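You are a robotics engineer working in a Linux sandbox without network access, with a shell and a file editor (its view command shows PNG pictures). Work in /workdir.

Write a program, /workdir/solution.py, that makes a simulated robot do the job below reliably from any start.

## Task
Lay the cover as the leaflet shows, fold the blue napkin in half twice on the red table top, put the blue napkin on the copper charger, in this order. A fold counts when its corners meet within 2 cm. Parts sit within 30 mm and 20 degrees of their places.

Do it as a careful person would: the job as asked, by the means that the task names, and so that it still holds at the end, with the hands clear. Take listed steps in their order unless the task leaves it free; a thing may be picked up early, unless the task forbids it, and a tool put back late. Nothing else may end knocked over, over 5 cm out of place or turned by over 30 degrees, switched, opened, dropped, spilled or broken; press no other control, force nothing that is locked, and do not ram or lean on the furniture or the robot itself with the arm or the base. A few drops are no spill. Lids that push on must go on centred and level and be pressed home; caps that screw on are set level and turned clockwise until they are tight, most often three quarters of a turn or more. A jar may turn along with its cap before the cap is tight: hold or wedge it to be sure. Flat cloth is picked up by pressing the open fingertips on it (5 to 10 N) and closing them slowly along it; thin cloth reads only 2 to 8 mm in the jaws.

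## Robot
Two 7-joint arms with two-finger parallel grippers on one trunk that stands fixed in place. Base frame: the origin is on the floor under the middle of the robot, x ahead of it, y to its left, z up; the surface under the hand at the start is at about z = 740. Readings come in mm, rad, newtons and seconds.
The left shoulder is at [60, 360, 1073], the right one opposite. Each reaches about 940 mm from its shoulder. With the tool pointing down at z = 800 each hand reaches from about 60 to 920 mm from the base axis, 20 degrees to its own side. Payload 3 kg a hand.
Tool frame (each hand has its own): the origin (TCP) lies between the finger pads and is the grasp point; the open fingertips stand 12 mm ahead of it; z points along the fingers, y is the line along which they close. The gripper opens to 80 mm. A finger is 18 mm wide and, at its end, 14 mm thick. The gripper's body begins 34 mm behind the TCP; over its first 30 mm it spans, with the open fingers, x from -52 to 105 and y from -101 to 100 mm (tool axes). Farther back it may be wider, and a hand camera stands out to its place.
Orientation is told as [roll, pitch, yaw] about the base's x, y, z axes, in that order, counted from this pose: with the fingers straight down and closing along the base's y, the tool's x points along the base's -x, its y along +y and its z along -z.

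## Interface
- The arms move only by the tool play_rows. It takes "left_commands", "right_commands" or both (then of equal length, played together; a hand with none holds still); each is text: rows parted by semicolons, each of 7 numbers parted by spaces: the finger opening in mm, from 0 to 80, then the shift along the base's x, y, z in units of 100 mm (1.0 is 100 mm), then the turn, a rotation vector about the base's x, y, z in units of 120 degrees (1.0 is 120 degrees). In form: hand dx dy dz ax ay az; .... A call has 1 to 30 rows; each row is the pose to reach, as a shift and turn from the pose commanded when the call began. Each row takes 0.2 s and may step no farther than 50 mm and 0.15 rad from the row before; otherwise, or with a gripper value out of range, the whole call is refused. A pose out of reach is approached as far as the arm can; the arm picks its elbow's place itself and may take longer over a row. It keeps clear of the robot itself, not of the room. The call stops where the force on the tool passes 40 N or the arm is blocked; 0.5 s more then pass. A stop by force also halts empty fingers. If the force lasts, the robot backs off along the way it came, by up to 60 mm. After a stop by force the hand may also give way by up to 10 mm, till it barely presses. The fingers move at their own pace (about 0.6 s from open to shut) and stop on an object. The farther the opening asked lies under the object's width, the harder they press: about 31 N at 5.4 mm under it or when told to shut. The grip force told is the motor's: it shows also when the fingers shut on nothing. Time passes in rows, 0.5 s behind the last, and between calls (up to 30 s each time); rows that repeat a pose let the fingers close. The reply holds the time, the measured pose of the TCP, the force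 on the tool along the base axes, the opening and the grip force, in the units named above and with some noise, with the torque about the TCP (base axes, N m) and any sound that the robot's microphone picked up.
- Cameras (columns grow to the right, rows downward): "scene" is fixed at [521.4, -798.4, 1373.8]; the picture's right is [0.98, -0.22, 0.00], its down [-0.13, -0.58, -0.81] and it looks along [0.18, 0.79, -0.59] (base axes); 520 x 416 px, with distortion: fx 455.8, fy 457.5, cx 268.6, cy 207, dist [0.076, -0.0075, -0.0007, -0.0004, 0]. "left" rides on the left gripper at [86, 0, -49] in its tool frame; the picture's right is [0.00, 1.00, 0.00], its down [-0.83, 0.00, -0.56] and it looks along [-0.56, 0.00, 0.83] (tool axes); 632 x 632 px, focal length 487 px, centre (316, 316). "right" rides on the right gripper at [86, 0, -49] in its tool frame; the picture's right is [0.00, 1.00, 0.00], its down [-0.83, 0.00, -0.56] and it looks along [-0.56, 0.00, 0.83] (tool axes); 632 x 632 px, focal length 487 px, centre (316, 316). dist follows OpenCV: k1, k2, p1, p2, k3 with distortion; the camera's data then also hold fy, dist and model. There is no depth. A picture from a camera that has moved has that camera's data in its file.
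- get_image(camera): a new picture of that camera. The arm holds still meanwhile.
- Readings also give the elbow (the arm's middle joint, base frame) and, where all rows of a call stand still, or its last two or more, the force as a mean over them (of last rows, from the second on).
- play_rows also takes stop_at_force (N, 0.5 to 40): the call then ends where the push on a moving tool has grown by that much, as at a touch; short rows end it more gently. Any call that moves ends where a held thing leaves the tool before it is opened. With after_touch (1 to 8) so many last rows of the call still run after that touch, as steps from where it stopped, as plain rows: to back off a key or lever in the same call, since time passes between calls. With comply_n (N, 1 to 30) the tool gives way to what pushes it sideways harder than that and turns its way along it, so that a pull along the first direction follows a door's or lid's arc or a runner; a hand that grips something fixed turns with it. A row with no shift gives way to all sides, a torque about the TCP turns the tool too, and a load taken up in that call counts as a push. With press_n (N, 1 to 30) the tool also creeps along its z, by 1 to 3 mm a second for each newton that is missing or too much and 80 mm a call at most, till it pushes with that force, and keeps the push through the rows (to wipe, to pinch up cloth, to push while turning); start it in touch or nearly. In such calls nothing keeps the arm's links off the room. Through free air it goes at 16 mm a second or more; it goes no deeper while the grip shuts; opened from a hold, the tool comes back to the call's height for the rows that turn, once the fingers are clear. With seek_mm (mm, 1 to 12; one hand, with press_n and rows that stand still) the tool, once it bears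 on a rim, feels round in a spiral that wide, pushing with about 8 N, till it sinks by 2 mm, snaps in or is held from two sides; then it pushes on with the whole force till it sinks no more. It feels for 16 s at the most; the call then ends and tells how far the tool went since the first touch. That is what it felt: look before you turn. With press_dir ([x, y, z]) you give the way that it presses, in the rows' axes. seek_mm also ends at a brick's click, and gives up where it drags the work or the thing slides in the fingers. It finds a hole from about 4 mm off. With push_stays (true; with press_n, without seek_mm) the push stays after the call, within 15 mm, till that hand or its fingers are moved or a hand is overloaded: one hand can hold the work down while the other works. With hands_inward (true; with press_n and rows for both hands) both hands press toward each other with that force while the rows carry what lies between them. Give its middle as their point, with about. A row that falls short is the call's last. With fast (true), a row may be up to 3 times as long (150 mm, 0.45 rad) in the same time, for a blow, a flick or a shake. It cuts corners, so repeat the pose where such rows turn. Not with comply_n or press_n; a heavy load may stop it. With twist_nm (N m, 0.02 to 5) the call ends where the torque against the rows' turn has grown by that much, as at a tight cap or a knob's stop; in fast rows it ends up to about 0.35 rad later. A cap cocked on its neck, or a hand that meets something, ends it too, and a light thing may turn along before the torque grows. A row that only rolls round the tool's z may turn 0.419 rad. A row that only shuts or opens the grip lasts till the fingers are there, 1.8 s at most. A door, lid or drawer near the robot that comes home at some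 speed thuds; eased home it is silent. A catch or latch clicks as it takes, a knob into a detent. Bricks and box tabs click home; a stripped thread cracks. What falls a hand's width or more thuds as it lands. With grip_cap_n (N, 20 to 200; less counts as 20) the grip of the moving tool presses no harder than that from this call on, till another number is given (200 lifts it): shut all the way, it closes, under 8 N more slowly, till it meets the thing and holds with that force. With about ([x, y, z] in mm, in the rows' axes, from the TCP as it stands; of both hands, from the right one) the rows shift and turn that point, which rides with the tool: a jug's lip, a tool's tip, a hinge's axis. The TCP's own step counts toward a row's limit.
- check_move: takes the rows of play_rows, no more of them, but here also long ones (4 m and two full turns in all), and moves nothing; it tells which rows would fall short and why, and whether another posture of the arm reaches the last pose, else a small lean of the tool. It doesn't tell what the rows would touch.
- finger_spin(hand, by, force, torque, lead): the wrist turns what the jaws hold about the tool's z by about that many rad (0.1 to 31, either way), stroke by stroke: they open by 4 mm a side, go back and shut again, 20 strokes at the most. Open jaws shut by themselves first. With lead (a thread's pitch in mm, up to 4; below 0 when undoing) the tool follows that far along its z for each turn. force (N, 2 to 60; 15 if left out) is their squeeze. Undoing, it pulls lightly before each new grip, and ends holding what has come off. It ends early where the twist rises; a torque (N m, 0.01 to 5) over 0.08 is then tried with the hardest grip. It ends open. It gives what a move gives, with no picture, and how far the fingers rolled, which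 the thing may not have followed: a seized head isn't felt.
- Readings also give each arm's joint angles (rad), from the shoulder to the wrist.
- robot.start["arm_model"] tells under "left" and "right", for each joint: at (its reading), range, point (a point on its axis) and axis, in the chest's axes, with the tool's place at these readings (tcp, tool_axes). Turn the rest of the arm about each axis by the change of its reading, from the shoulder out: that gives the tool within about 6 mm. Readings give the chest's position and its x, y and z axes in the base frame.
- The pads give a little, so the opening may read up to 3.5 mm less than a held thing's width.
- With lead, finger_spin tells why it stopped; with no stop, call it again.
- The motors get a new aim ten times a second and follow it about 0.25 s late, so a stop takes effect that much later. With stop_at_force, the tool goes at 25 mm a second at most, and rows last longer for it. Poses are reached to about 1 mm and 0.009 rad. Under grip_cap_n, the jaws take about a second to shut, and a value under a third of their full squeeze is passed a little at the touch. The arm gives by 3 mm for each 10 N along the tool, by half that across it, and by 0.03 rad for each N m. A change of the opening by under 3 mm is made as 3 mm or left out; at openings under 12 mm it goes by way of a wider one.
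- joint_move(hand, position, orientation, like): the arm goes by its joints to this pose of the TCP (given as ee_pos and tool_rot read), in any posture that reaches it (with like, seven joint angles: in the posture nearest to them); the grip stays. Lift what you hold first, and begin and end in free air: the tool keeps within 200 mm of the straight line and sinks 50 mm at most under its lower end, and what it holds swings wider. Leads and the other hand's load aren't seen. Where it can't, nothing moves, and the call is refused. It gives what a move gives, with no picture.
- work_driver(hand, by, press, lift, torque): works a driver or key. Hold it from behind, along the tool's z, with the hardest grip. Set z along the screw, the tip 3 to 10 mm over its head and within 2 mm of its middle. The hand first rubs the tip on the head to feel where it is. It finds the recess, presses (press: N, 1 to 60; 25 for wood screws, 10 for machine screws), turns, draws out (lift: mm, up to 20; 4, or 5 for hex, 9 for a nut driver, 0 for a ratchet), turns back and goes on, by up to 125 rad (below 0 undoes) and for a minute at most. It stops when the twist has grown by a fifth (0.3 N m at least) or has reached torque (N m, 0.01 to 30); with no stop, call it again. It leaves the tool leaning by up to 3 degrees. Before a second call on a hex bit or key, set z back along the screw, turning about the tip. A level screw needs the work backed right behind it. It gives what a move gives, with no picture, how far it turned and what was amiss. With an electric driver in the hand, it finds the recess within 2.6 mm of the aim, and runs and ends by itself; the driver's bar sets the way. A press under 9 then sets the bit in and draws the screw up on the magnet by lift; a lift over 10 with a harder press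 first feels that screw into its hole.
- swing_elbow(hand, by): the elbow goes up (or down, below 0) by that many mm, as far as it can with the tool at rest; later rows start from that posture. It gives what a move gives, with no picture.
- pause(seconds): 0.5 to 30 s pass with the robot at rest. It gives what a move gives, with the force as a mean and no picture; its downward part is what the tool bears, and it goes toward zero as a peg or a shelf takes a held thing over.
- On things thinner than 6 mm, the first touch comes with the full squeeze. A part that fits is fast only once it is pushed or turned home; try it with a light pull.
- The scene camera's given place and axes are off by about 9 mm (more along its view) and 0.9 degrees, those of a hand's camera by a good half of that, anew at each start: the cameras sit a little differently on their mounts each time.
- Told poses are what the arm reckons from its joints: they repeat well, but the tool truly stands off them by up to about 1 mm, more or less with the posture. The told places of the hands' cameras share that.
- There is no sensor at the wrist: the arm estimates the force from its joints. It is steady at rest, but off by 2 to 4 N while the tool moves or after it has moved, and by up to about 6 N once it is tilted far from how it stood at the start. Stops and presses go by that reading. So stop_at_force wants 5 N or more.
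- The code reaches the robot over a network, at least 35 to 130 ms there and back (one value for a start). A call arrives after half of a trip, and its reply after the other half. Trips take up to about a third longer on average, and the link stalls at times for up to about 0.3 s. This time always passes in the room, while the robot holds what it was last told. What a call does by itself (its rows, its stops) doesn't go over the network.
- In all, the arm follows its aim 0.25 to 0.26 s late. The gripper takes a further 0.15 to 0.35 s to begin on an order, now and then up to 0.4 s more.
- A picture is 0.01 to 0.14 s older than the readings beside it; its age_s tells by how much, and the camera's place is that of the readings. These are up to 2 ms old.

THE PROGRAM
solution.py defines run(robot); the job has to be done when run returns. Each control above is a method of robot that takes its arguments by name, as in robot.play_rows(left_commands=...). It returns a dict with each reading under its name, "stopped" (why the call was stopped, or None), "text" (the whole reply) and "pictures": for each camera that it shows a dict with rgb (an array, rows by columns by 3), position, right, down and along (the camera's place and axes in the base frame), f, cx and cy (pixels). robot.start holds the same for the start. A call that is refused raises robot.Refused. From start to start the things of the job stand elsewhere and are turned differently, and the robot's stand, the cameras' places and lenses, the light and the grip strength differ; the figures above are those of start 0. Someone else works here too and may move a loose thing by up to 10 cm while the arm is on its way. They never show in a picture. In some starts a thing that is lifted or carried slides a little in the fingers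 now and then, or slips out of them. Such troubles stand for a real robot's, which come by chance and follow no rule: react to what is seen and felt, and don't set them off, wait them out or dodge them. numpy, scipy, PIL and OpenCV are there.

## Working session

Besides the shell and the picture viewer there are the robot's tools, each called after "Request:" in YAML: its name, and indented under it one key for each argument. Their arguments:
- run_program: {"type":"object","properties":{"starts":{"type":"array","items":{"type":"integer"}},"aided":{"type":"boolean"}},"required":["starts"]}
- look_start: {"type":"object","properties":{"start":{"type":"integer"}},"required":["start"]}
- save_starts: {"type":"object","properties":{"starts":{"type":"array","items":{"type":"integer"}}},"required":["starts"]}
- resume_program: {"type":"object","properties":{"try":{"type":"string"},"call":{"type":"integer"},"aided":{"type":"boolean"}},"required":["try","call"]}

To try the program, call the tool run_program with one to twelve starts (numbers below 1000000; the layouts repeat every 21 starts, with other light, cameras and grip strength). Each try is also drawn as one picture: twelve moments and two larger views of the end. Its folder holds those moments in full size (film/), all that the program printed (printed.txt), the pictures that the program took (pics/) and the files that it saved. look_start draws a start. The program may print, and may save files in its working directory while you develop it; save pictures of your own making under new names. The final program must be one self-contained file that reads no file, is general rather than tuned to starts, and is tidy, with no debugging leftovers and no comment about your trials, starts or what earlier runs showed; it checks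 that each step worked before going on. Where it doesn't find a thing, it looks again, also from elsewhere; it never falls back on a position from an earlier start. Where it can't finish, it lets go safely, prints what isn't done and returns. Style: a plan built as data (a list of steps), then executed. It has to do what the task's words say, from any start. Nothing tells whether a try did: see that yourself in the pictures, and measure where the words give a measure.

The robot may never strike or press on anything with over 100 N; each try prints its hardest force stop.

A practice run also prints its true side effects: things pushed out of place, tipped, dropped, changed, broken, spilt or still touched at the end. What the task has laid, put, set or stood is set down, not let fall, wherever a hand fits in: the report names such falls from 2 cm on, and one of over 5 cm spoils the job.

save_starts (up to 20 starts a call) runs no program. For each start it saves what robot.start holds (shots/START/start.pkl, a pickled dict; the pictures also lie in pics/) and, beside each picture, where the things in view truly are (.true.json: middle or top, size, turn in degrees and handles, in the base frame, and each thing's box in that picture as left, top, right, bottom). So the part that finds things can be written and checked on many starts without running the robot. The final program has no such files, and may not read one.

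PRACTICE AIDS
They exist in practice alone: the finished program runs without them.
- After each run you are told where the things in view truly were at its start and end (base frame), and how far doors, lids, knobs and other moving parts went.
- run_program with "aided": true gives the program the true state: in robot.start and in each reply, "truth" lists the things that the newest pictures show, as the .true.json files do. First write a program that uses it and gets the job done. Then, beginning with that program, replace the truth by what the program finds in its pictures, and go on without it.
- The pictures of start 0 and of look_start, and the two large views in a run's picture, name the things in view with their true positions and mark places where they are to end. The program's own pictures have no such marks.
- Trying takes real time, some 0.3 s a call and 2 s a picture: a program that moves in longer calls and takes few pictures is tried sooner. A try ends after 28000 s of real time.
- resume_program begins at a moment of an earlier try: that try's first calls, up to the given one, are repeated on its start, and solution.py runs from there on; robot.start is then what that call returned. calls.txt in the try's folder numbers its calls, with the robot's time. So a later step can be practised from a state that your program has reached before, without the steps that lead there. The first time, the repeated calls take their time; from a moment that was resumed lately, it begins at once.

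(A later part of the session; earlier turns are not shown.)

View /workdir/tmp/a.png

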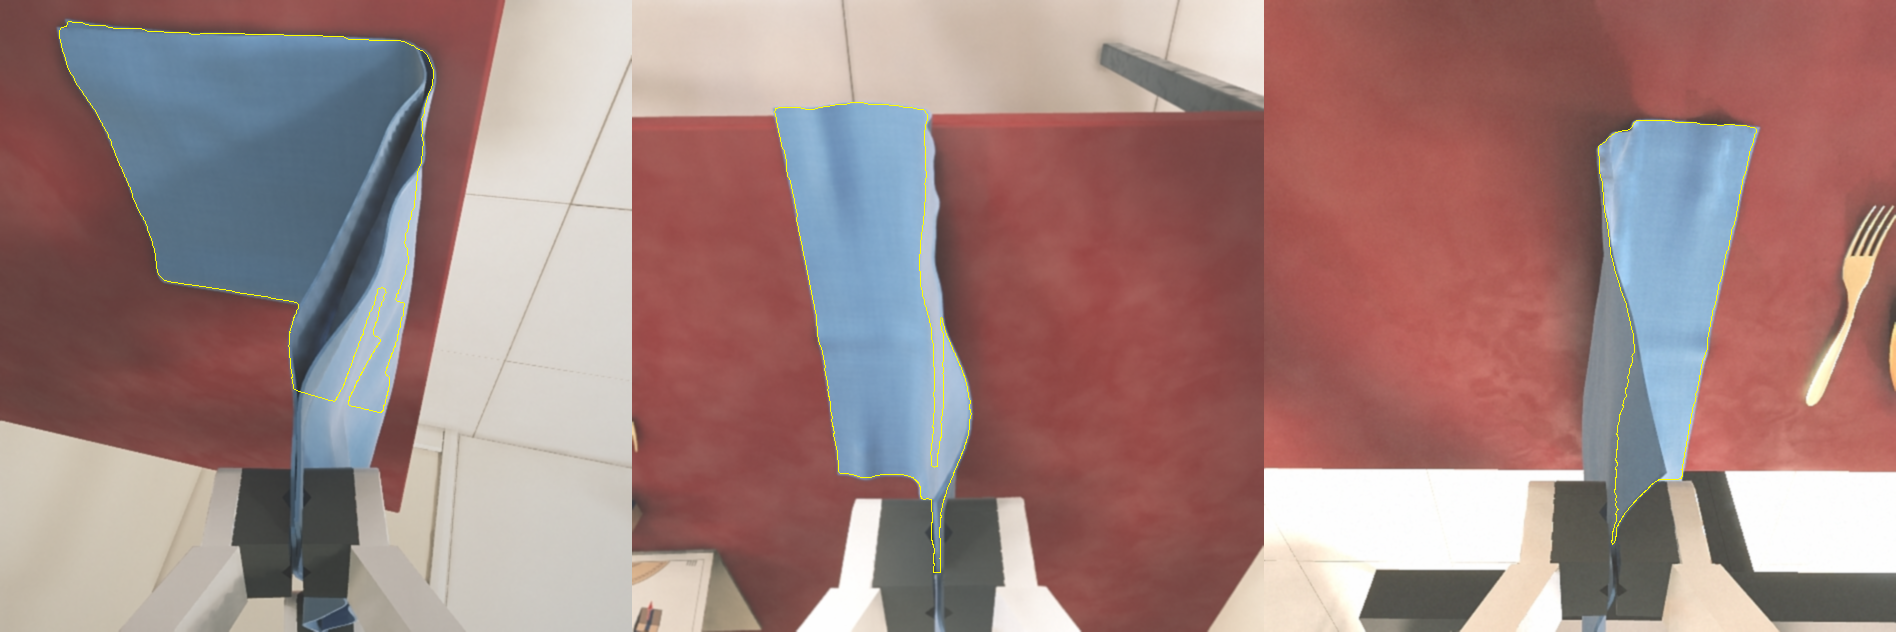

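```bash
cd /workdir; ls; ls dev; wc -l dev/p*.py; cat mk2.sh; ls runs | tail -20
```

```text
__pycache__
dev
dev_067
dev_080
dev_084
dev_085
dev_088
mk.sh
mk2.sh
pics
runs
shots
solution.py
start0
tmp
aid.py
base.py
data.py
e1.py
e10.py
e11.py
e12.py
e13.py
e14.py
e15.py
e16.py
e17.py
e18.py
e19.py
e2.py
e20.py
e21.py
e22.py
e23.py
e3.py
e4.py
e5.py
e6.py
e7.py
e8.py
e9.py
full.py
h.py
mont.py
p1_motion.py
p2_view.py
p3_old.py
p3_parts.py
p4_table.py
p5_cell.py
p6_cover.py
p7_cloth.py
p7_old.py
p8_napkin.py
p9_job.py
spy.py
   226 dev/p1_motion.py
   161 dev/p2_view.py
   177 dev/p3_old.py
   235 dev/p3_parts.py
   368 dev/p4_table.py
   181 dev/p5_cell.py
   209 dev/p6_cover.py
   170 dev/p7_cloth.py
    62 dev/p7_old.py
   592 dev/p8_napkin.py
    61 dev/p9_job.py
  2442 total
#!/bin/sh
cd /workdir && ./mk.sh p1_motion.py p2_view.py p3_parts.py p4_table.py p5_cell.py p6_cover.py p7_cloth.py p8_napkin.py "$@"
087_start6207
087_start6208
087_start6209
087_start6210
087_start6211
088_start6204
089_start6200
090_start6202
091_start7000
091_start7001
091_start7002
091_start7004
091_start7005
091_start7006
091_start7007
091_start7008
091_start7009
091_start7010
091_start7011
091_start7012
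```

```bash
cd /workdir; cat dev/p1_motion.py dev/p2_view.py
```

```text
import contextlib
import functools
import itertools
import math
from collections import Counter, namedtuple

import cv2
import numpy as np
from scipy import ndimage, optimize
from scipy.spatial.transform import Rotation

# ---------------------------------------------------------------- the robot

HANDS = ("left", "right")
OTHER = {"left": "right", "right": "left"}
SIDE = {"left": 1.0, "right": -1.0}
TABLE_Z = 740.0
TIP = 12.0                      # the fingertips stand this far ahead of the TCP
TOUCH_Z = TABLE_Z + TIP         # TCP height at which they meet the table
ARM_REACH = 712.0               # shoulder to wrist centre, a little short of stretched
WRIST_BACK, WRIST_SIDE = 207.0, 88.0
FINGERS_DOWN = np.diag([-1.0, 1.0, -1.0])
CAMERA_AT = np.array([86.0, 0.0, -49.0])
CAMERA_LEAN = 34.2
PLAIN_POSTURE = [0.0, -0.4, 0.0, 2.6, 0.0, 0.9, 0.0]


class Trouble(Exception):
    """A step went wrong in a way that another attempt may mend."""


def heading(deg):
    return np.array([math.cos(math.radians(deg)), math.sin(math.radians(deg))])


def bearing(v):
    return math.degrees(math.atan2(v[1], v[0]))


def wrap(deg, period=360.0):
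    return (deg + period / 2) % period - period / 2


def length(v):
    return float(np.linalg.norm(v))


def pose(xy, z, yaw=0.0, pitch=0.0, roll=0.0):
    """A tool pose: x, y, z in mm, then roll, pitch, yaw in degrees."""
    return np.array([xy[0], xy[1], z, roll, pitch, yaw], float)


def raised(p, dz):
    return p + [0, 0, dz, 0, 0, 0]


def at_height(p, z):
    return raised(p, z - p[2])


def turn_of(p):
    return Rotation.from_euler("xyz", p[3:], degrees=True)


def tool_axes(p):
    (sr, sp, sy), (cr, cp, cy) = np.sin(np.radians(p[3:])), np.cos(np.radians(p[3:]))
    turn = np.array([[cy * cp, cy * sp * sr - sy * cr, cy * sp * cr + sy * sr],
                     [sy * cp, sy * sp * sr + cy * cr, sy * sp * cr - cy * sr],
                     [-sp, cp * sr, cp * cr]])
    return turn @ FINGERS_DOWN


def shoulder(hand):
    return np.array([60.0, 360.0 * SIDE[hand], 1073.0])


def wrist_twist(hand, p):
    """The tool's yaw against the arm's own direction, counted the way the wrist turns farther."""
    twist = -SIDE[hand] * (p[5] - bearing(p[:2] - shoulder(hand)[:2]))
    return 45.0 + wrap(twist - 45.0)


def unwound(hand, p):
    """The same pose, its yaw written so that blends stay inside the wrist's range."""
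    q = p.copy()
    q[5] = bearing(p[:2] - shoulder(hand)[:2]) - SIDE[hand] * wrist_twist(hand, p)
    return q


def stretch(hand, p):
    """Distance from the shoulder to the wrist centre at this tool pose."""
    along = tool_axes(p)[:, 2]
    v = p[:3] - WRIST_BACK * along - shoulder(hand)
    axial = v @ along
    return math.hypot(axial, length(v - axial * along) - WRIST_SIDE)


def reachable(hand, p):
    return stretch(hand, p) <= ARM_REACH and -105.0 <= wrist_twist(hand, p) <= 198.0


def within_reach(hand, p):
    """The pose, moved toward the shoulder if it lies too far out."""
    p = p.copy()
    while stretch(hand, p) > ARM_REACH + 1.0:
        p[:2] += 2.0 * heading(bearing(shoulder(hand)[:2] - p[:2]))
    return p


def drawn_in(hand, poses, leg=40.0):
    """The path through these poses in short legs, bent toward the shoulder where it would leave the reach."""
    path = [poses[0]]
    for a, b in zip(poses, poses[1:]):
        legs = math.ceil(max(length((b - a)[:3]) / leg, np.abs(b - a)[3:].sum() / 7.5))
        path += [within_reach(hand, p) for p in np.linspace(a, b, legs + 1)[1:]]
    return path


def viewpoint(target, distance, yaw, pitch):
    """The tool pose from which its camera looks at a point from that far."""
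    p = pose((0, 0), 0, yaw, pitch)
    axes = tool_axes(p)
    lean = math.radians(CAMERA_LEAN)
    sight = axes @ [-math.sin(lean), 0.0, math.cos(lean)]
    p[:3] = np.asarray(target, float) - distance * sight - axes @ CAMERA_AT
    return p


class Arms:
    """Absolute tool paths on top of the robot's relative rows."""

    def __init__(self, robot):
        self.robot = robot
        self.reply = robot.start
        self.aim = {h: self.measured(h) for h in HANDS}
        self.opening = {h: min(80.0, self.width(h)) for h in HANDS}
        self.pressed = set()        # hands whose aim a press has shifted

    def measured(self, hand):
        angles = np.degrees(self.reply[hand + "_tool_rot"])
        return unwound(hand, np.concatenate([self.reply[hand + "_ee_pos"], angles]))

    def width(self, hand):
        return self.reply[hand + "_width"]

    def force(self, hand):
        return np.array(self.reply[hand + "_wrist_force"])

    def arrived(self, hand, p, within=2.0):
        here = self.measured(hand)
        turn = math.degrees((turn_of(here) * turn_of(p).inv()).magnitude())
        return length(here[:3] - p[:3]) <= within and turn <= within / 2

    def play(self, paths, openings=None, **options):
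        """Plays one pose a row for each hand, with one opening or one a row; returns why it stopped, if it did."""
        rows = max(len(path) for path in paths.values())
        openings = {hand: np.broadcast_to((openings or {}).get(hand, self.opening[hand]), rows) for hand in paths}
        for first in range(0, rows, 30):
            commands = {}
            for hand, path in paths.items():
                part = list(zip(openings[hand], list(path) + [path[-1]] * rows))[first:first + 30]
                commands[hand + "_commands"] = "; ".join(self.row(hand, *row) for row in part)
                self.opening[hand], self.aim[hand] = part[-1][0], part[-1][1].copy()
            self.reply = self.robot.play_rows(**commands, **options)
            stopped = self.reply["stopped"]
            if "out of reach" in self.reply["text"] or not ("press_n" in options or all(
                    self.arrived(hand, self.aim[hand], 9.0) for hand in paths)):
                stopped = stopped or "fell short"
            for hand in paths:
                if stopped or "press_n" in options or hand in self.pressed:
                    self.aim[hand] = self.measured(hand)
            self.pressed = self.pressed | set(paths) if "press_n" in options else self.pressed - set(paths)
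            if stopped:
                return stopped
        return None

    def can_play(self, paths):
        """Whether the arms, from their present postures, can follow these rows."""
        commands = {hand + "_commands": "; ".join(self.row(hand, self.opening[hand], p) for p in path[:30])
                    for hand, path in paths.items()}
        return "fall short" not in self.robot.check_move(**commands)["text"]

    def row(self, hand, opening, p):
        shift = (p[:3] - self.aim[hand][:3]) / 100.0
        turn = (turn_of(p) * turn_of(self.aim[hand]).inv()).as_rotvec() / math.radians(120.0)
        return " ".join("%.5f" % v for v in (opening, *shift, *turn))

    def paths(self, *goals, step=45.0):
        """Rows through a series of {hand: pose}, the hands keeping pace with each other."""
        here = {hand: self.aim[hand] for goal in goals for hand in goal}
        paths = {hand: [] for hand in here}
        for goal in goals:
            there = {h: unwound(h, goal[h]) if h in goal else here[h] for h in here}
            rows = max(math.ceil(max(length((there[h] - here[h])[:3]) / step,
                                     np.abs(there[h] - here[h])[3:].sum() / 8.0, 1.0)) for h in here)
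            for hand in here:
                paths[hand] += list(np.linspace(here[hand], there[hand], rows + 1)[1:])
            here = there
        return paths

    def move(self, hand, *poses, opening=None, step=45.0, **options):
        openings = None if opening is None else {hand: opening}
        return self.play(self.paths(*({hand: p} for p in poses), step=step), openings, **options)

    def grip(self, hand, opening, rows=1, **options):
        return self.play({hand: [self.aim[hand]] * rows}, {hand: opening}, **options)

    def wound_up(self, hand):
        return np.abs(self.reply[hand + "_joint angles"][:5:2]).max() > 0.6

    def swing_to(self, hand, p):
        """Goes to a pose by the joints, into a plain posture."""
        with contextlib.suppress(self.robot.Refused):
            self.reply = self.robot.joint_move(hand=hand, position=p[:3].tolist(), like=PLAIN_POSTURE,
                                               orientation=np.radians(wrap(p[3:])).tolist())
            self.aim[hand] = self.measured(hand)

    def raise_elbow(self, hand):
        """Brings up an elbow that has swung out sideways, where it would run the shoulder into its stop."""
        if abs(self.reply[hand + "_joint angles"][2]) > 0.6:
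            with contextlib.suppress(self.robot.Refused):
                self.reply = self.robot.swing_elbow(hand=hand, by=200)

    def picture(self, camera):
        return self.robot.get_image(camera=camera)["pictures"][camera]


# ---------------------------------------------------------------- pictures

CHARGER_RADIUS, CHARGER_RIM_Z, CHARGER_WELL_Z = 150.0, 754.5, 745.0
NO_MOUNT_ERROR = np.zeros(6)


class View:
    """A hand camera's picture, with the correction found for that camera's mount."""

    def __init__(self, picture, mount=NO_MOUNT_ERROR):
        self.told_at = np.array(picture["position"], float)
        told = np.array([picture["right"], picture["down"], picture["along"]], float).T
        self.told_axes = Rotation.from_matrix(told).as_matrix()
        self.f, self.centre = picture["f"], np.array([picture["cx"], picture["cy"]]) - 0.5
        self.rgb = cv2.GaussianBlur(picture["rgb"].astype(np.float32), (0, 0), 0.8)
        red, green, blue = np.moveaxis(self.rgb + 4.0, 2, 0)
        self.green = np.log(green / red)        # the table is far below 0, white is 0
        self.blue = np.log(blue / green)        # gold is below 0, blue things above
        self.light = self.rgb.mean(axis=2)
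        self.shape = self.light.shape
        self.remount(mount)

    def remount(self, mount):
        self.at = self.told_at + self.told_axes @ mount[:3]
        self.axes = self.told_axes @ Rotation.from_rotvec(mount[3:], degrees=True).as_matrix()
        return self

    def project(self, points):
        local = (np.asarray(points, float) - self.at) @ self.axes
        return self.centre + self.f * local[..., :2] / np.maximum(local[..., 2:], 1.0)

    def rays(self, pixels):
        flat = (np.asarray(pixels, float) - self.centre) / self.f
        return np.concatenate([flat, np.ones_like(flat[..., :1])], axis=-1) @ self.axes.T

    def ground(self, pixels, z):
        """Where these pixels' rays meet the level plane at that height."""
        rays = self.rays(pixels)
        return self.at[:2] + rays[..., :2] * (z - self.at[2]) / np.minimum(rays[..., 2:], -0.02)

    def clear(self, pixels, margin=4):
        """Whether pixels lie in the picture and off the two corners that the open fingers fill."""
        height, width = self.shape
        u, v = pixels[..., 0], pixels[..., 1]
        inside = (u >= margin) & (u < width - margin) & (v >= margin) & (v < height - margin)
        return inside & ((v < 0.70 * height) | (np.abs(u - width / 2) < 0.23 * width))

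    def sample(self, image, pixels):
        return ndimage.map_coordinates(image, [pixels[..., 1], pixels[..., 0]], order=1, mode="nearest")

    def off_table(self):
        return (self.green > -0.26) | (self.blue < -0.14) | (self.blue > 0.12)

    def copper(self):
        return (self.blue < -0.17) & (self.green > -0.55) & (self.green < 0.0)


def with_z(xy, z):
    xy = np.asarray(xy, float)
    return np.concatenate([xy, np.full_like(xy[..., :1], z)], axis=-1)


def circle(centre, radius, count=24):
    angles = np.linspace(0, 2 * math.pi, count, endpoint=False)
    return np.asarray(centre)[:2] + radius * np.stack([np.cos(angles), np.sin(angles)], axis=1)


def blobs(mask, least):
    """Outlines of a mask's connected parts of at least that many pixels, the largest first."""
    outlines, _ = cv2.findContours(mask.astype(np.uint8), cv2.RETR_EXTERNAL, cv2.CHAIN_APPROX_NONE)
    outlines = [o[:, 0] for o in outlines if cv2.contourArea(o) >= least]
    return sorted(outlines, key=cv2.contourArea, reverse=True)


def largest(mask):
    """A mask's largest connected part."""
    labels, _ = ndimage.label(mask)
    return labels == 1 + np.bincount(labels.ravel(), minlength=2)[1:].argmax()


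def morph(mask, operation, size):
    kernel = cv2.getStructuringElement(cv2.MORPH_ELLIPSE, (size, size))
    return cv2.morphologyEx(mask.astype(np.uint8), operation, kernel) > 0


def find_charger(view):
    """The charger's middle and pixels on its rim, or None."""
    for outline in blobs(morph(view.copper(), cv2.MORPH_OPEN, 5), 8000)[:2]:
        points = view.ground(outline[view.clear(outline)], CHARGER_RIM_Z)
        if len(points) < 200:
            continue
        inside = view.ground(outline.mean(axis=0), CHARGER_RIM_Z)
        fit = optimize.least_squares(lambda c: np.linalg.norm(points - c, axis=1) - CHARGER_RADIUS,
                                     inside, loss="cauchy", f_scale=4.0)
        rim = rim_pixels(view, fit.x)
        if len(rim) >= 50 and np.median(np.abs(fit.fun)) < 6.0:
            return fit.x, rim
    return None


def rim_pixels(view, centre):
    """Sub-pixel points where the copper gives way to the table, sought along radii."""
    radii = np.arange(CHARGER_RADIUS - 14, CHARGER_RADIUS + 18, 0.25)
    spokes = view.project(with_z(np.stack([circle(centre, r, 180) for r in radii], axis=1), CHARGER_RIM_Z))
    spokes = spokes[view.clear(spokes).all(axis=1)]
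    greens, found = view.rgb[..., 1], []
    metal = view.off_table() & (greens > np.median(greens[~view.off_table()]))      # the rim's shadow is darker
    for spoke, green, covered in zip(spokes, view.sample(greens, spokes), view.sample(metal.astype(float), spokes)):
        if covered[:8].min() < 0.5 or covered[-24:].max() > 0.5:
            continue
        last = np.flatnonzero(covered > 0.5)[-1]
        near = np.arange(max(last - 12, 1), last + 12)
        found.append(spoke[near[np.argmax(green[near - 1] - green[near + 1])]])
    return np.array(found).reshape(-1, 2)


def fit_mount(sightings, centre):
    """The mount error that makes several views of the rim agree; also the rim's middle and misfit."""
    prior = np.array([5.0, 5.0, 5.0, 0.5, 0.5, 0.5])

    def misfit(x):
        errors = [np.linalg.norm(view.remount(x[:6]).ground(rim, CHARGER_RIM_Z) - x[6:], axis=1) - CHARGER_RADIUS
                  for view, rim in sightings]
        return np.concatenate(errors + [2.0 * x[:6] / prior])

    fit = optimize.least_squares(misfit, np.concatenate([NO_MOUNT_ERROR, centre]), loss="soft_l1", f_scale=1.0)
    return fit.x[:6], fit.x[6:], float(np.median(np.abs(fit.fun[:-6])))


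class Chart:
    """A view redrawn from straight above on a level plane, a pixel to the mm: rows x, columns y."""

    def __init__(self, view, z, low=None, high=None):
        if low is None:
            height, width = view.shape
            seen = view.ground([[0, 0], [width, 0], [0, height], [width, height]], z)
            low = np.maximum(seen.min(axis=0), (330, -800))
            high = np.minimum(seen.max(axis=0), (1060, 800))
        self.view, self.z, self.origin = view, z, np.floor(low)
        size = np.maximum(np.ceil(high) - self.origin, 80).astype(int)
        self.points = self.origin + np.moveaxis(np.indices(size), 0, 2)
        self.pixels = view.project(with_z(self.points, z)).astype(np.float32)
        steep = np.linalg.norm(self.points - view.at[:2], axis=2) < 1.9 * (view.at[2] - z)
        self.seen = view.clear(self.pixels) & steep

    def draw(self, image):
        return cv2.remap(image.astype(np.float32), self.pixels, None, cv2.INTER_LINEAR,
                         borderMode=cv2.BORDER_REPLICATE)

    def mask(self, mask):
        return (self.draw(mask) > 0.5) & self.seen

    def place(self, outline):
        """Base coordinates of an outline's (column, row) points."""
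        return self.origin + np.asarray(outline, float)[..., ::-1]

    def value(self, image, xy):
        where = np.moveaxis(np.asarray(xy, float) - self.origin, -1, 0)
        return ndimage.map_coordinates(np.asarray(image, np.float32), where, order=1, mode="constant")
```

```bash
cd /workdir; cat dev/p3_parts.py
```

```text
# ---------------------------------------------------------------- the parts of the cover

Spot = namedtuple("Spot", "xy yaw")
Part = namedtuple("Part", "height width grip_z symmetry outline")
# A mark is a colour that a part shows (weight above 0) or lacks (below 0) at points of its own frame.
Mark = namedtuple("Mark", "colour points weight")
Pattern = namedtuple("Pattern", "z marks least")

HANDLE = [(-90, 3), (-83, 6.5), (-68, 7), (-40, 5.5), (0, 3.5), (14, 3.2)]
FORK_PROFILE = np.array(HANDLE + [(23, 5), (35, 10.5), (48, 11), (90, 10)])
SPOON_PROFILE = np.array(HANDLE + [(31, 3.5), (36, 11), (46, 17), (60, 19.5), (74, 17), (84, 11), (89, 3)])
# The round parts' foot and top, and the tea light's wax: radius and height.
ROUND = {"glass": ((17.0, 0.0), (22.0, 68.0)), "tea light": ((24.0, 0.0), (24.0, 30.0))}
WAX = (22.0, 29.5)


def both_sides(profile):
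    return np.vstack([profile, profile[::-1] * [1, -1]])


def square(half):
    return half * np.array([[1.0, 1], [-1, 1], [-1, -1], [1, -1]])


PARTS = {
    "fork": Part(14, 7, 753.5, 360, both_sides(FORK_PROFILE)),
    "spoon": Part(15, 9, 753.5, 360, both_sides(SPOON_PROFILE)),
    "glass": Part(68, 42, 786.0, 0, circle((0, 0), 23, 16)),
    "favour box": Part(42, 45, 764.0, 90, square(23)),
    "tea light": Part(30, 48, 758.0, 0, circle((0, 0), 24, 16)),
}


def cutlery_pattern(profile, bowl):
    """Gold just inside the outline, and neither gold nor the leaflet outside it.
    Where a bowl has its flanks, only a spoon is gold."""
    stations = np.arange(-87, 88, 3.0)
    half = np.interp(stations, *profile.T)
    inner = both_sides(np.column_stack([stations, np.maximum(half - 3.0, 0.0)]))
    outer = np.vstack([np.column_stack([stations, half + 5.0]), list(itertools.product((-94, 94), (0.5, 2, 3, 4, 6)))])
    flanks = both_sides(np.array(list(itertools.product(range(52, 70, 2), (12.5, 15.5) if bowl else (15.5, 18)))))
    marks = [Mark("gold", inner, 0.62), Mark("gold", flanks, 0.38)] if bowl else \
            [Mark("gold", inner, 1.0), Mark("gold", np.vstack([flanks, -flanks]), -0.8)]
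    beside = both_sides(np.column_stack([stations, half + 10.0]))
    return Pattern(TABLE_Z + 7, [*marks, Mark("gold", both_sides(outer), -0.8), Mark("paper", beside, -0.6)], 0.76)


def patterns():
    grid = np.moveaxis(np.mgrid[-30:31:2, -30:31:2], 0, 2).reshape(-1, 2).astype(float)
    radius, lid, arms = np.hypot(*grid.T), np.abs(grid).max(axis=1) <= 20, np.abs(grid).min(axis=1)
    return {
        "fork": cutlery_pattern(FORK_PROFILE, bowl=False),
        "spoon": cutlery_pattern(SPOON_PROFILE, bowl=True),
        "glass": Pattern(804.0, [Mark("cobalt", grid[radius <= 17], 1.0)], 0.82),
        "favour box": Pattern(780.0, [Mark("bluish", grid[lid & (arms <= 2) & (radius > 9)], 0.6),
                                      Mark("pale", grid[lid & (arms >= 6)], 0.4)], 0.78),
        "tea light": Pattern(769.5, [Mark("white", grid[radius <= 20], 1.0),
                                     Mark("white", grid[(radius >= 25.5) & (radius <= 29)], -1.0)], 0.78),
    }


PATTERNS = patterns()
LOOKALIKES = {"fork": "spoon", "spoon": "fork"}


def colour(view, name):
    """How surely each pixel shows that colour, from 0 to 1."""
    def above(values, level, softness=0.04):
        return np.clip(0.5 + (values - level) / (2 * softness), 0, 1)

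    def surroundings(values):
        reach = min(round(45 * view.f / (view.at[2] - TABLE_Z)), 100)
        return cv2.medianBlur(np.clip(160 + 200 * values, 0, 255).astype(np.uint8), 2 * reach + 1) / 200 - 0.8

    def gold():
        round_green, round_blue = surroundings(green), surroundings(blue)
        on_copper = above(blue - round_blue, 0.06) * above(green - round_green, 0.02, 0.02)
        on_table = np.maximum(above(green, -0.24) * above(-blue, 0.0, 0.02) * bright, above(-blue, 0.21))
        return np.where(round_blue < -0.17, on_copper, on_table)

    green, blue = view.green, view.blue
    bright = above(view.light, 1.15 * np.median(view.light[~view.off_table()]), 8.0)
    return {
        "gold": gold,
        "pale": lambda: above(green, -0.32) * above(-blue, -0.02) * bright,
        "white": lambda: above(green, -0.15) * above(blue, -0.22, 0.02) * above(-blue, -0.07) * bright,
        "paper": lambda: above(green, -0.1) * above(blue, -0.08) * above(-blue, -0.09, 0.02) * bright,
        "bluish": lambda: above(green, -0.12) * above(blue, 0.05),
        "cobalt": lambda: above(green, -0.12) * np.maximum(above(blue, 0.28), above(blue, 0.15) * (1 - bright)),
    }[name]()


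def placed(points, spot):
    """Points of a part's own frame, where they lie on the table."""
    return spot.xy + np.asarray(points) @ np.array([heading(spot.yaw), heading(spot.yaw + 90)])


def match_pattern(view, name):
    """The spot where the view shows most of a part's pattern, and how much of it."""
    marks, symmetry, chart = PATTERNS[name].marks, PARTS[name].symmetry, Chart(view, PATTERNS[name].z)
    layers = {c: chart.draw(colour(view, c)) * chart.seen for c in {mark.colour for mark in marks}}
    smooth = {c: cv2.GaussianBlur(layer, (0, 0), 1.4) for c, layer in layers.items()}
    reach = int(max(np.linalg.norm(mark.points, axis=1).max() for mark in marks) / 2) + 2
    best = (-math.inf, None)
    for yaw in np.arange(0, max(symmetry, 1), 10 if symmetry < 360 else 5):
        kernels = {c: np.zeros((2 * reach + 1,) * 2, np.float32) for c in layers}
        for mark in marks:
            cells = np.rint(placed(mark.points / 2, Spot(reach, yaw))).astype(int)
            np.add.at(kernels[mark.colour], tuple(cells.T), mark.weight / len(cells))
        score = sum(cv2.filter2D(smooth[c][::2, ::2], -1, kernels[c], borderType=cv2.BORDER_CONSTANT) for c in layers)
        cell = np.unravel_index(score.argmax(), score.shape)
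        if score[cell] > best[0]:
            best = (score[cell], np.array([*(chart.origin + 2 * np.array(cell)), yaw]))

    def share(x, images):
        return sum(m.weight * chart.value(images[m.colour], placed(m.points, Spot(x[:2], x[2]))).mean() for m in marks)

    simplex = best[1] + np.vstack([np.zeros(3), 2.0 * np.eye(3)])
    x = optimize.minimize(lambda x: -share(x, smooth), best[1], method="Nelder-Mead",
                          options={"initial_simplex": simplex, "xatol": 0.1, "fatol": 1e-3}).x
    spot = Spot(x[:2], wrap(x[2], symmetry) if symmetry else 0.0)
    in_view = chart.value(chart.seen, placed(np.vstack([mark.points for mark in marks]), spot)).mean() > 0.93
    return spot, share(x, layers) * in_view


def glass_mask(view):
    return (view.green > -0.27) & (view.blue > -0.07)


def fit_glass(view, near):
    """The middle of an upright glass whose outline fits the blue patch near that point, or None."""
    chart = Chart(view, TABLE_Z + PARTS["glass"].height, near - 110, near + 110)
    body = morph(chart.mask(glass_mask(view)), cv2.MORPH_OPEN, 5)
    outlines = [o for o in blobs(body, 800) if cv2.pointPolygonTest(o, (110, 110), False) > 0]
    if not outlines:
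        return None
    points = chart.place(outlines[0])
    radii, heights = np.linspace(*ROUND["glass"], 15).T
    shrink = (view.at[2] - chart.z) / (view.at[2] - TABLE_Z - heights)

    def outside(centre):
        middles = view.at[:2] + (centre - view.at[:2]) * shrink[:, None]
        return (np.linalg.norm(points[:, None] - middles, axis=2) - radii * shrink).min(axis=1)

    away = heading(bearing(near - view.at[:2]))
    fits = [optimize.least_squares(outside, near + d * away, loss="cauchy", f_scale=1.5) for d in (0, 15, 30)]
    fit = min(fits, key=lambda f: f.cost)
    return Spot(fit.x, 0.0) if (np.abs(fit.fun) < 3).sum() > 80 else None


def find_part(view, name):
    """Where the view shows a part, whole and the right way up, or None."""
    spot, share = match_pattern(view, name)
    if share < PATTERNS[name].least:
        return None
    if name in LOOKALIKES and share < 0.9:
        other, other_share = match_pattern(view, LOOKALIKES[name])
        if other_share > share and length(other.xy - spot.xy) < 12:
            return None
    if name == "glass":
        spot = fit_glass(view, spot.xy)
    if spot is None:
        return None
    outline = with_z(placed(PARTS[name].outline, spot), PATTERNS[name].z)
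    return spot if view.clear(view.project(outline)).all() else None


def rings_of(name, spot, floor, rings, fallen=True):
    """Points on rings round a part's axis. Its foot is at the spot; if it has fallen, its top points along the yaw."""
    (foot, _), (top, height) = ROUND[name]
    along = with_z(heading(spot.yaw), (top - foot) / height) if fallen else np.array([0.0, 0.0, 1.0])
    across = with_z(heading(spot.yaw + 90), 0.0)
    points = [up * along + circle((0, 0), radius) @ [across, np.cross(along, across)] for radius, up in rings]
    return with_z(spot.xy, floor + foot * fallen) + np.vstack(points)


def round_patches(view, name, table):
    """Outlines and places of patches that may be the glass, through which copper shines, or the tea light's wax."""
    if name == "glass":
        pixels = np.moveaxis(np.indices(view.shape)[::-1], 0, 2)
        copper = np.linalg.norm(view.ground(pixels, CHARGER_RIM_Z) - table.charger, axis=2) < CHARGER_RADIUS - 6
        mask = glass_mask(view)
        if copper.any():
            mask |= copper & (view.blue > 0.5 * np.percentile(view.blue[copper], 20))
    else:
        mask = colour(view, "white") > 0.5
    taken = table.heights(12.0, without=(name,)) > 20
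    for outline in blobs(morph(mask, cv2.MORPH_OPEN, 5), 200):
        xy, (u, v) = view.ground(outline.mean(axis=0), TABLE_Z + 24), outline.mean(axis=0).astype(int)
        if (view.clear(outline).all() and not taken[tuple(cells_of(xy))] and table.on_top(xy, 10)
                and (name != "glass" or view.blue[v - 8:v + 9, u - 8:u + 9].mean() > 0.02)):
            yield outline, xy


def fit_round(views, name, table, fallen):
    """The spot where a round part, standing or fallen, best explains how far a patch reaches in each direction;
    or None."""
    rings, directions, fits = ROUND[name] if name == "glass" else [WAX], circle((0, 0), 1.0).T, []
    for view, (outline, xy) in ((view, patch) for view in views for patch in round_patches(view, name, table)):
        floor, scale = TABLE_Z + table.charger_height(xy), length(with_z(xy, TABLE_Z) - view.at) / view.f

        def misfit(x):
            pixels = view.project(rings_of(name, Spot(x[:2], x[2]), floor, rings, fallen))
            return scale * ((pixels @ directions).max(axis=0) - (outline @ directions).max(axis=0) - 0.5)

        for yaw in range(0, 360, 60 if fallen else 360):
            fit = optimize.least_squares(misfit, [*(xy - 30 * heading(yaw)), yaw])
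            if name == "glass" or (view.at[:2] - xy) @ heading(fit.x[2]) > 60:
                fits.append((fit.fun.std() + abs(fit.fun.mean()) / 2, Spot(fit.x[:2], fit.x[2] * fallen)))
    error, spot = min(fits, key=lambda fit: fit[0], default=(math.inf, None))
    return spot if error < 1.7 else None


def find_leaning(views, name, table):
    """The rough spot of a part that leans on the charger's rim, where its top shows askew in every view; or None."""
    matches = sorted((match_pattern(view, name) for view in views), key=lambda match: -match[1])
    spots = [spot for spot, share in matches if share > 0.6 and length(spot.xy - table.charger) < CHARGER_RADIUS + 48]
    places = [spot.xy for spot in spots if length(spot.xy - spots[0].xy) < 35]
    return Spot(np.mean(places, axis=0), spots[0].yaw) if len(places) > 1 else None


def still_there(view, name, spot):
    """Whether a close view, which may show only some of a part, shows it at that spot."""
    points = np.linspace((-80, 0), (80, 0), 33) if PARTS[name].symmetry == 360 else circle((0, 0), 13, 12)
    sideways = np.linspace(-9, 9, 7)[:, None, None] * [0, 1]
    pixels = view.project(with_z(placed(points + sideways, spot), PATTERNS[name].z))
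    seen = view.clear(pixels).all(axis=0)
    covered = view.sample(view.off_table().astype(float), pixels).max(axis=0) > 0.5
    return seen.sum() < len(points) / 4 or covered[seen].mean() > 0.85


def cloth_mask(view):
    return (view.green > -0.06) & (view.green + view.blue > 0.08) & (view.blue > -0.01) & (view.blue < 0.33)
```

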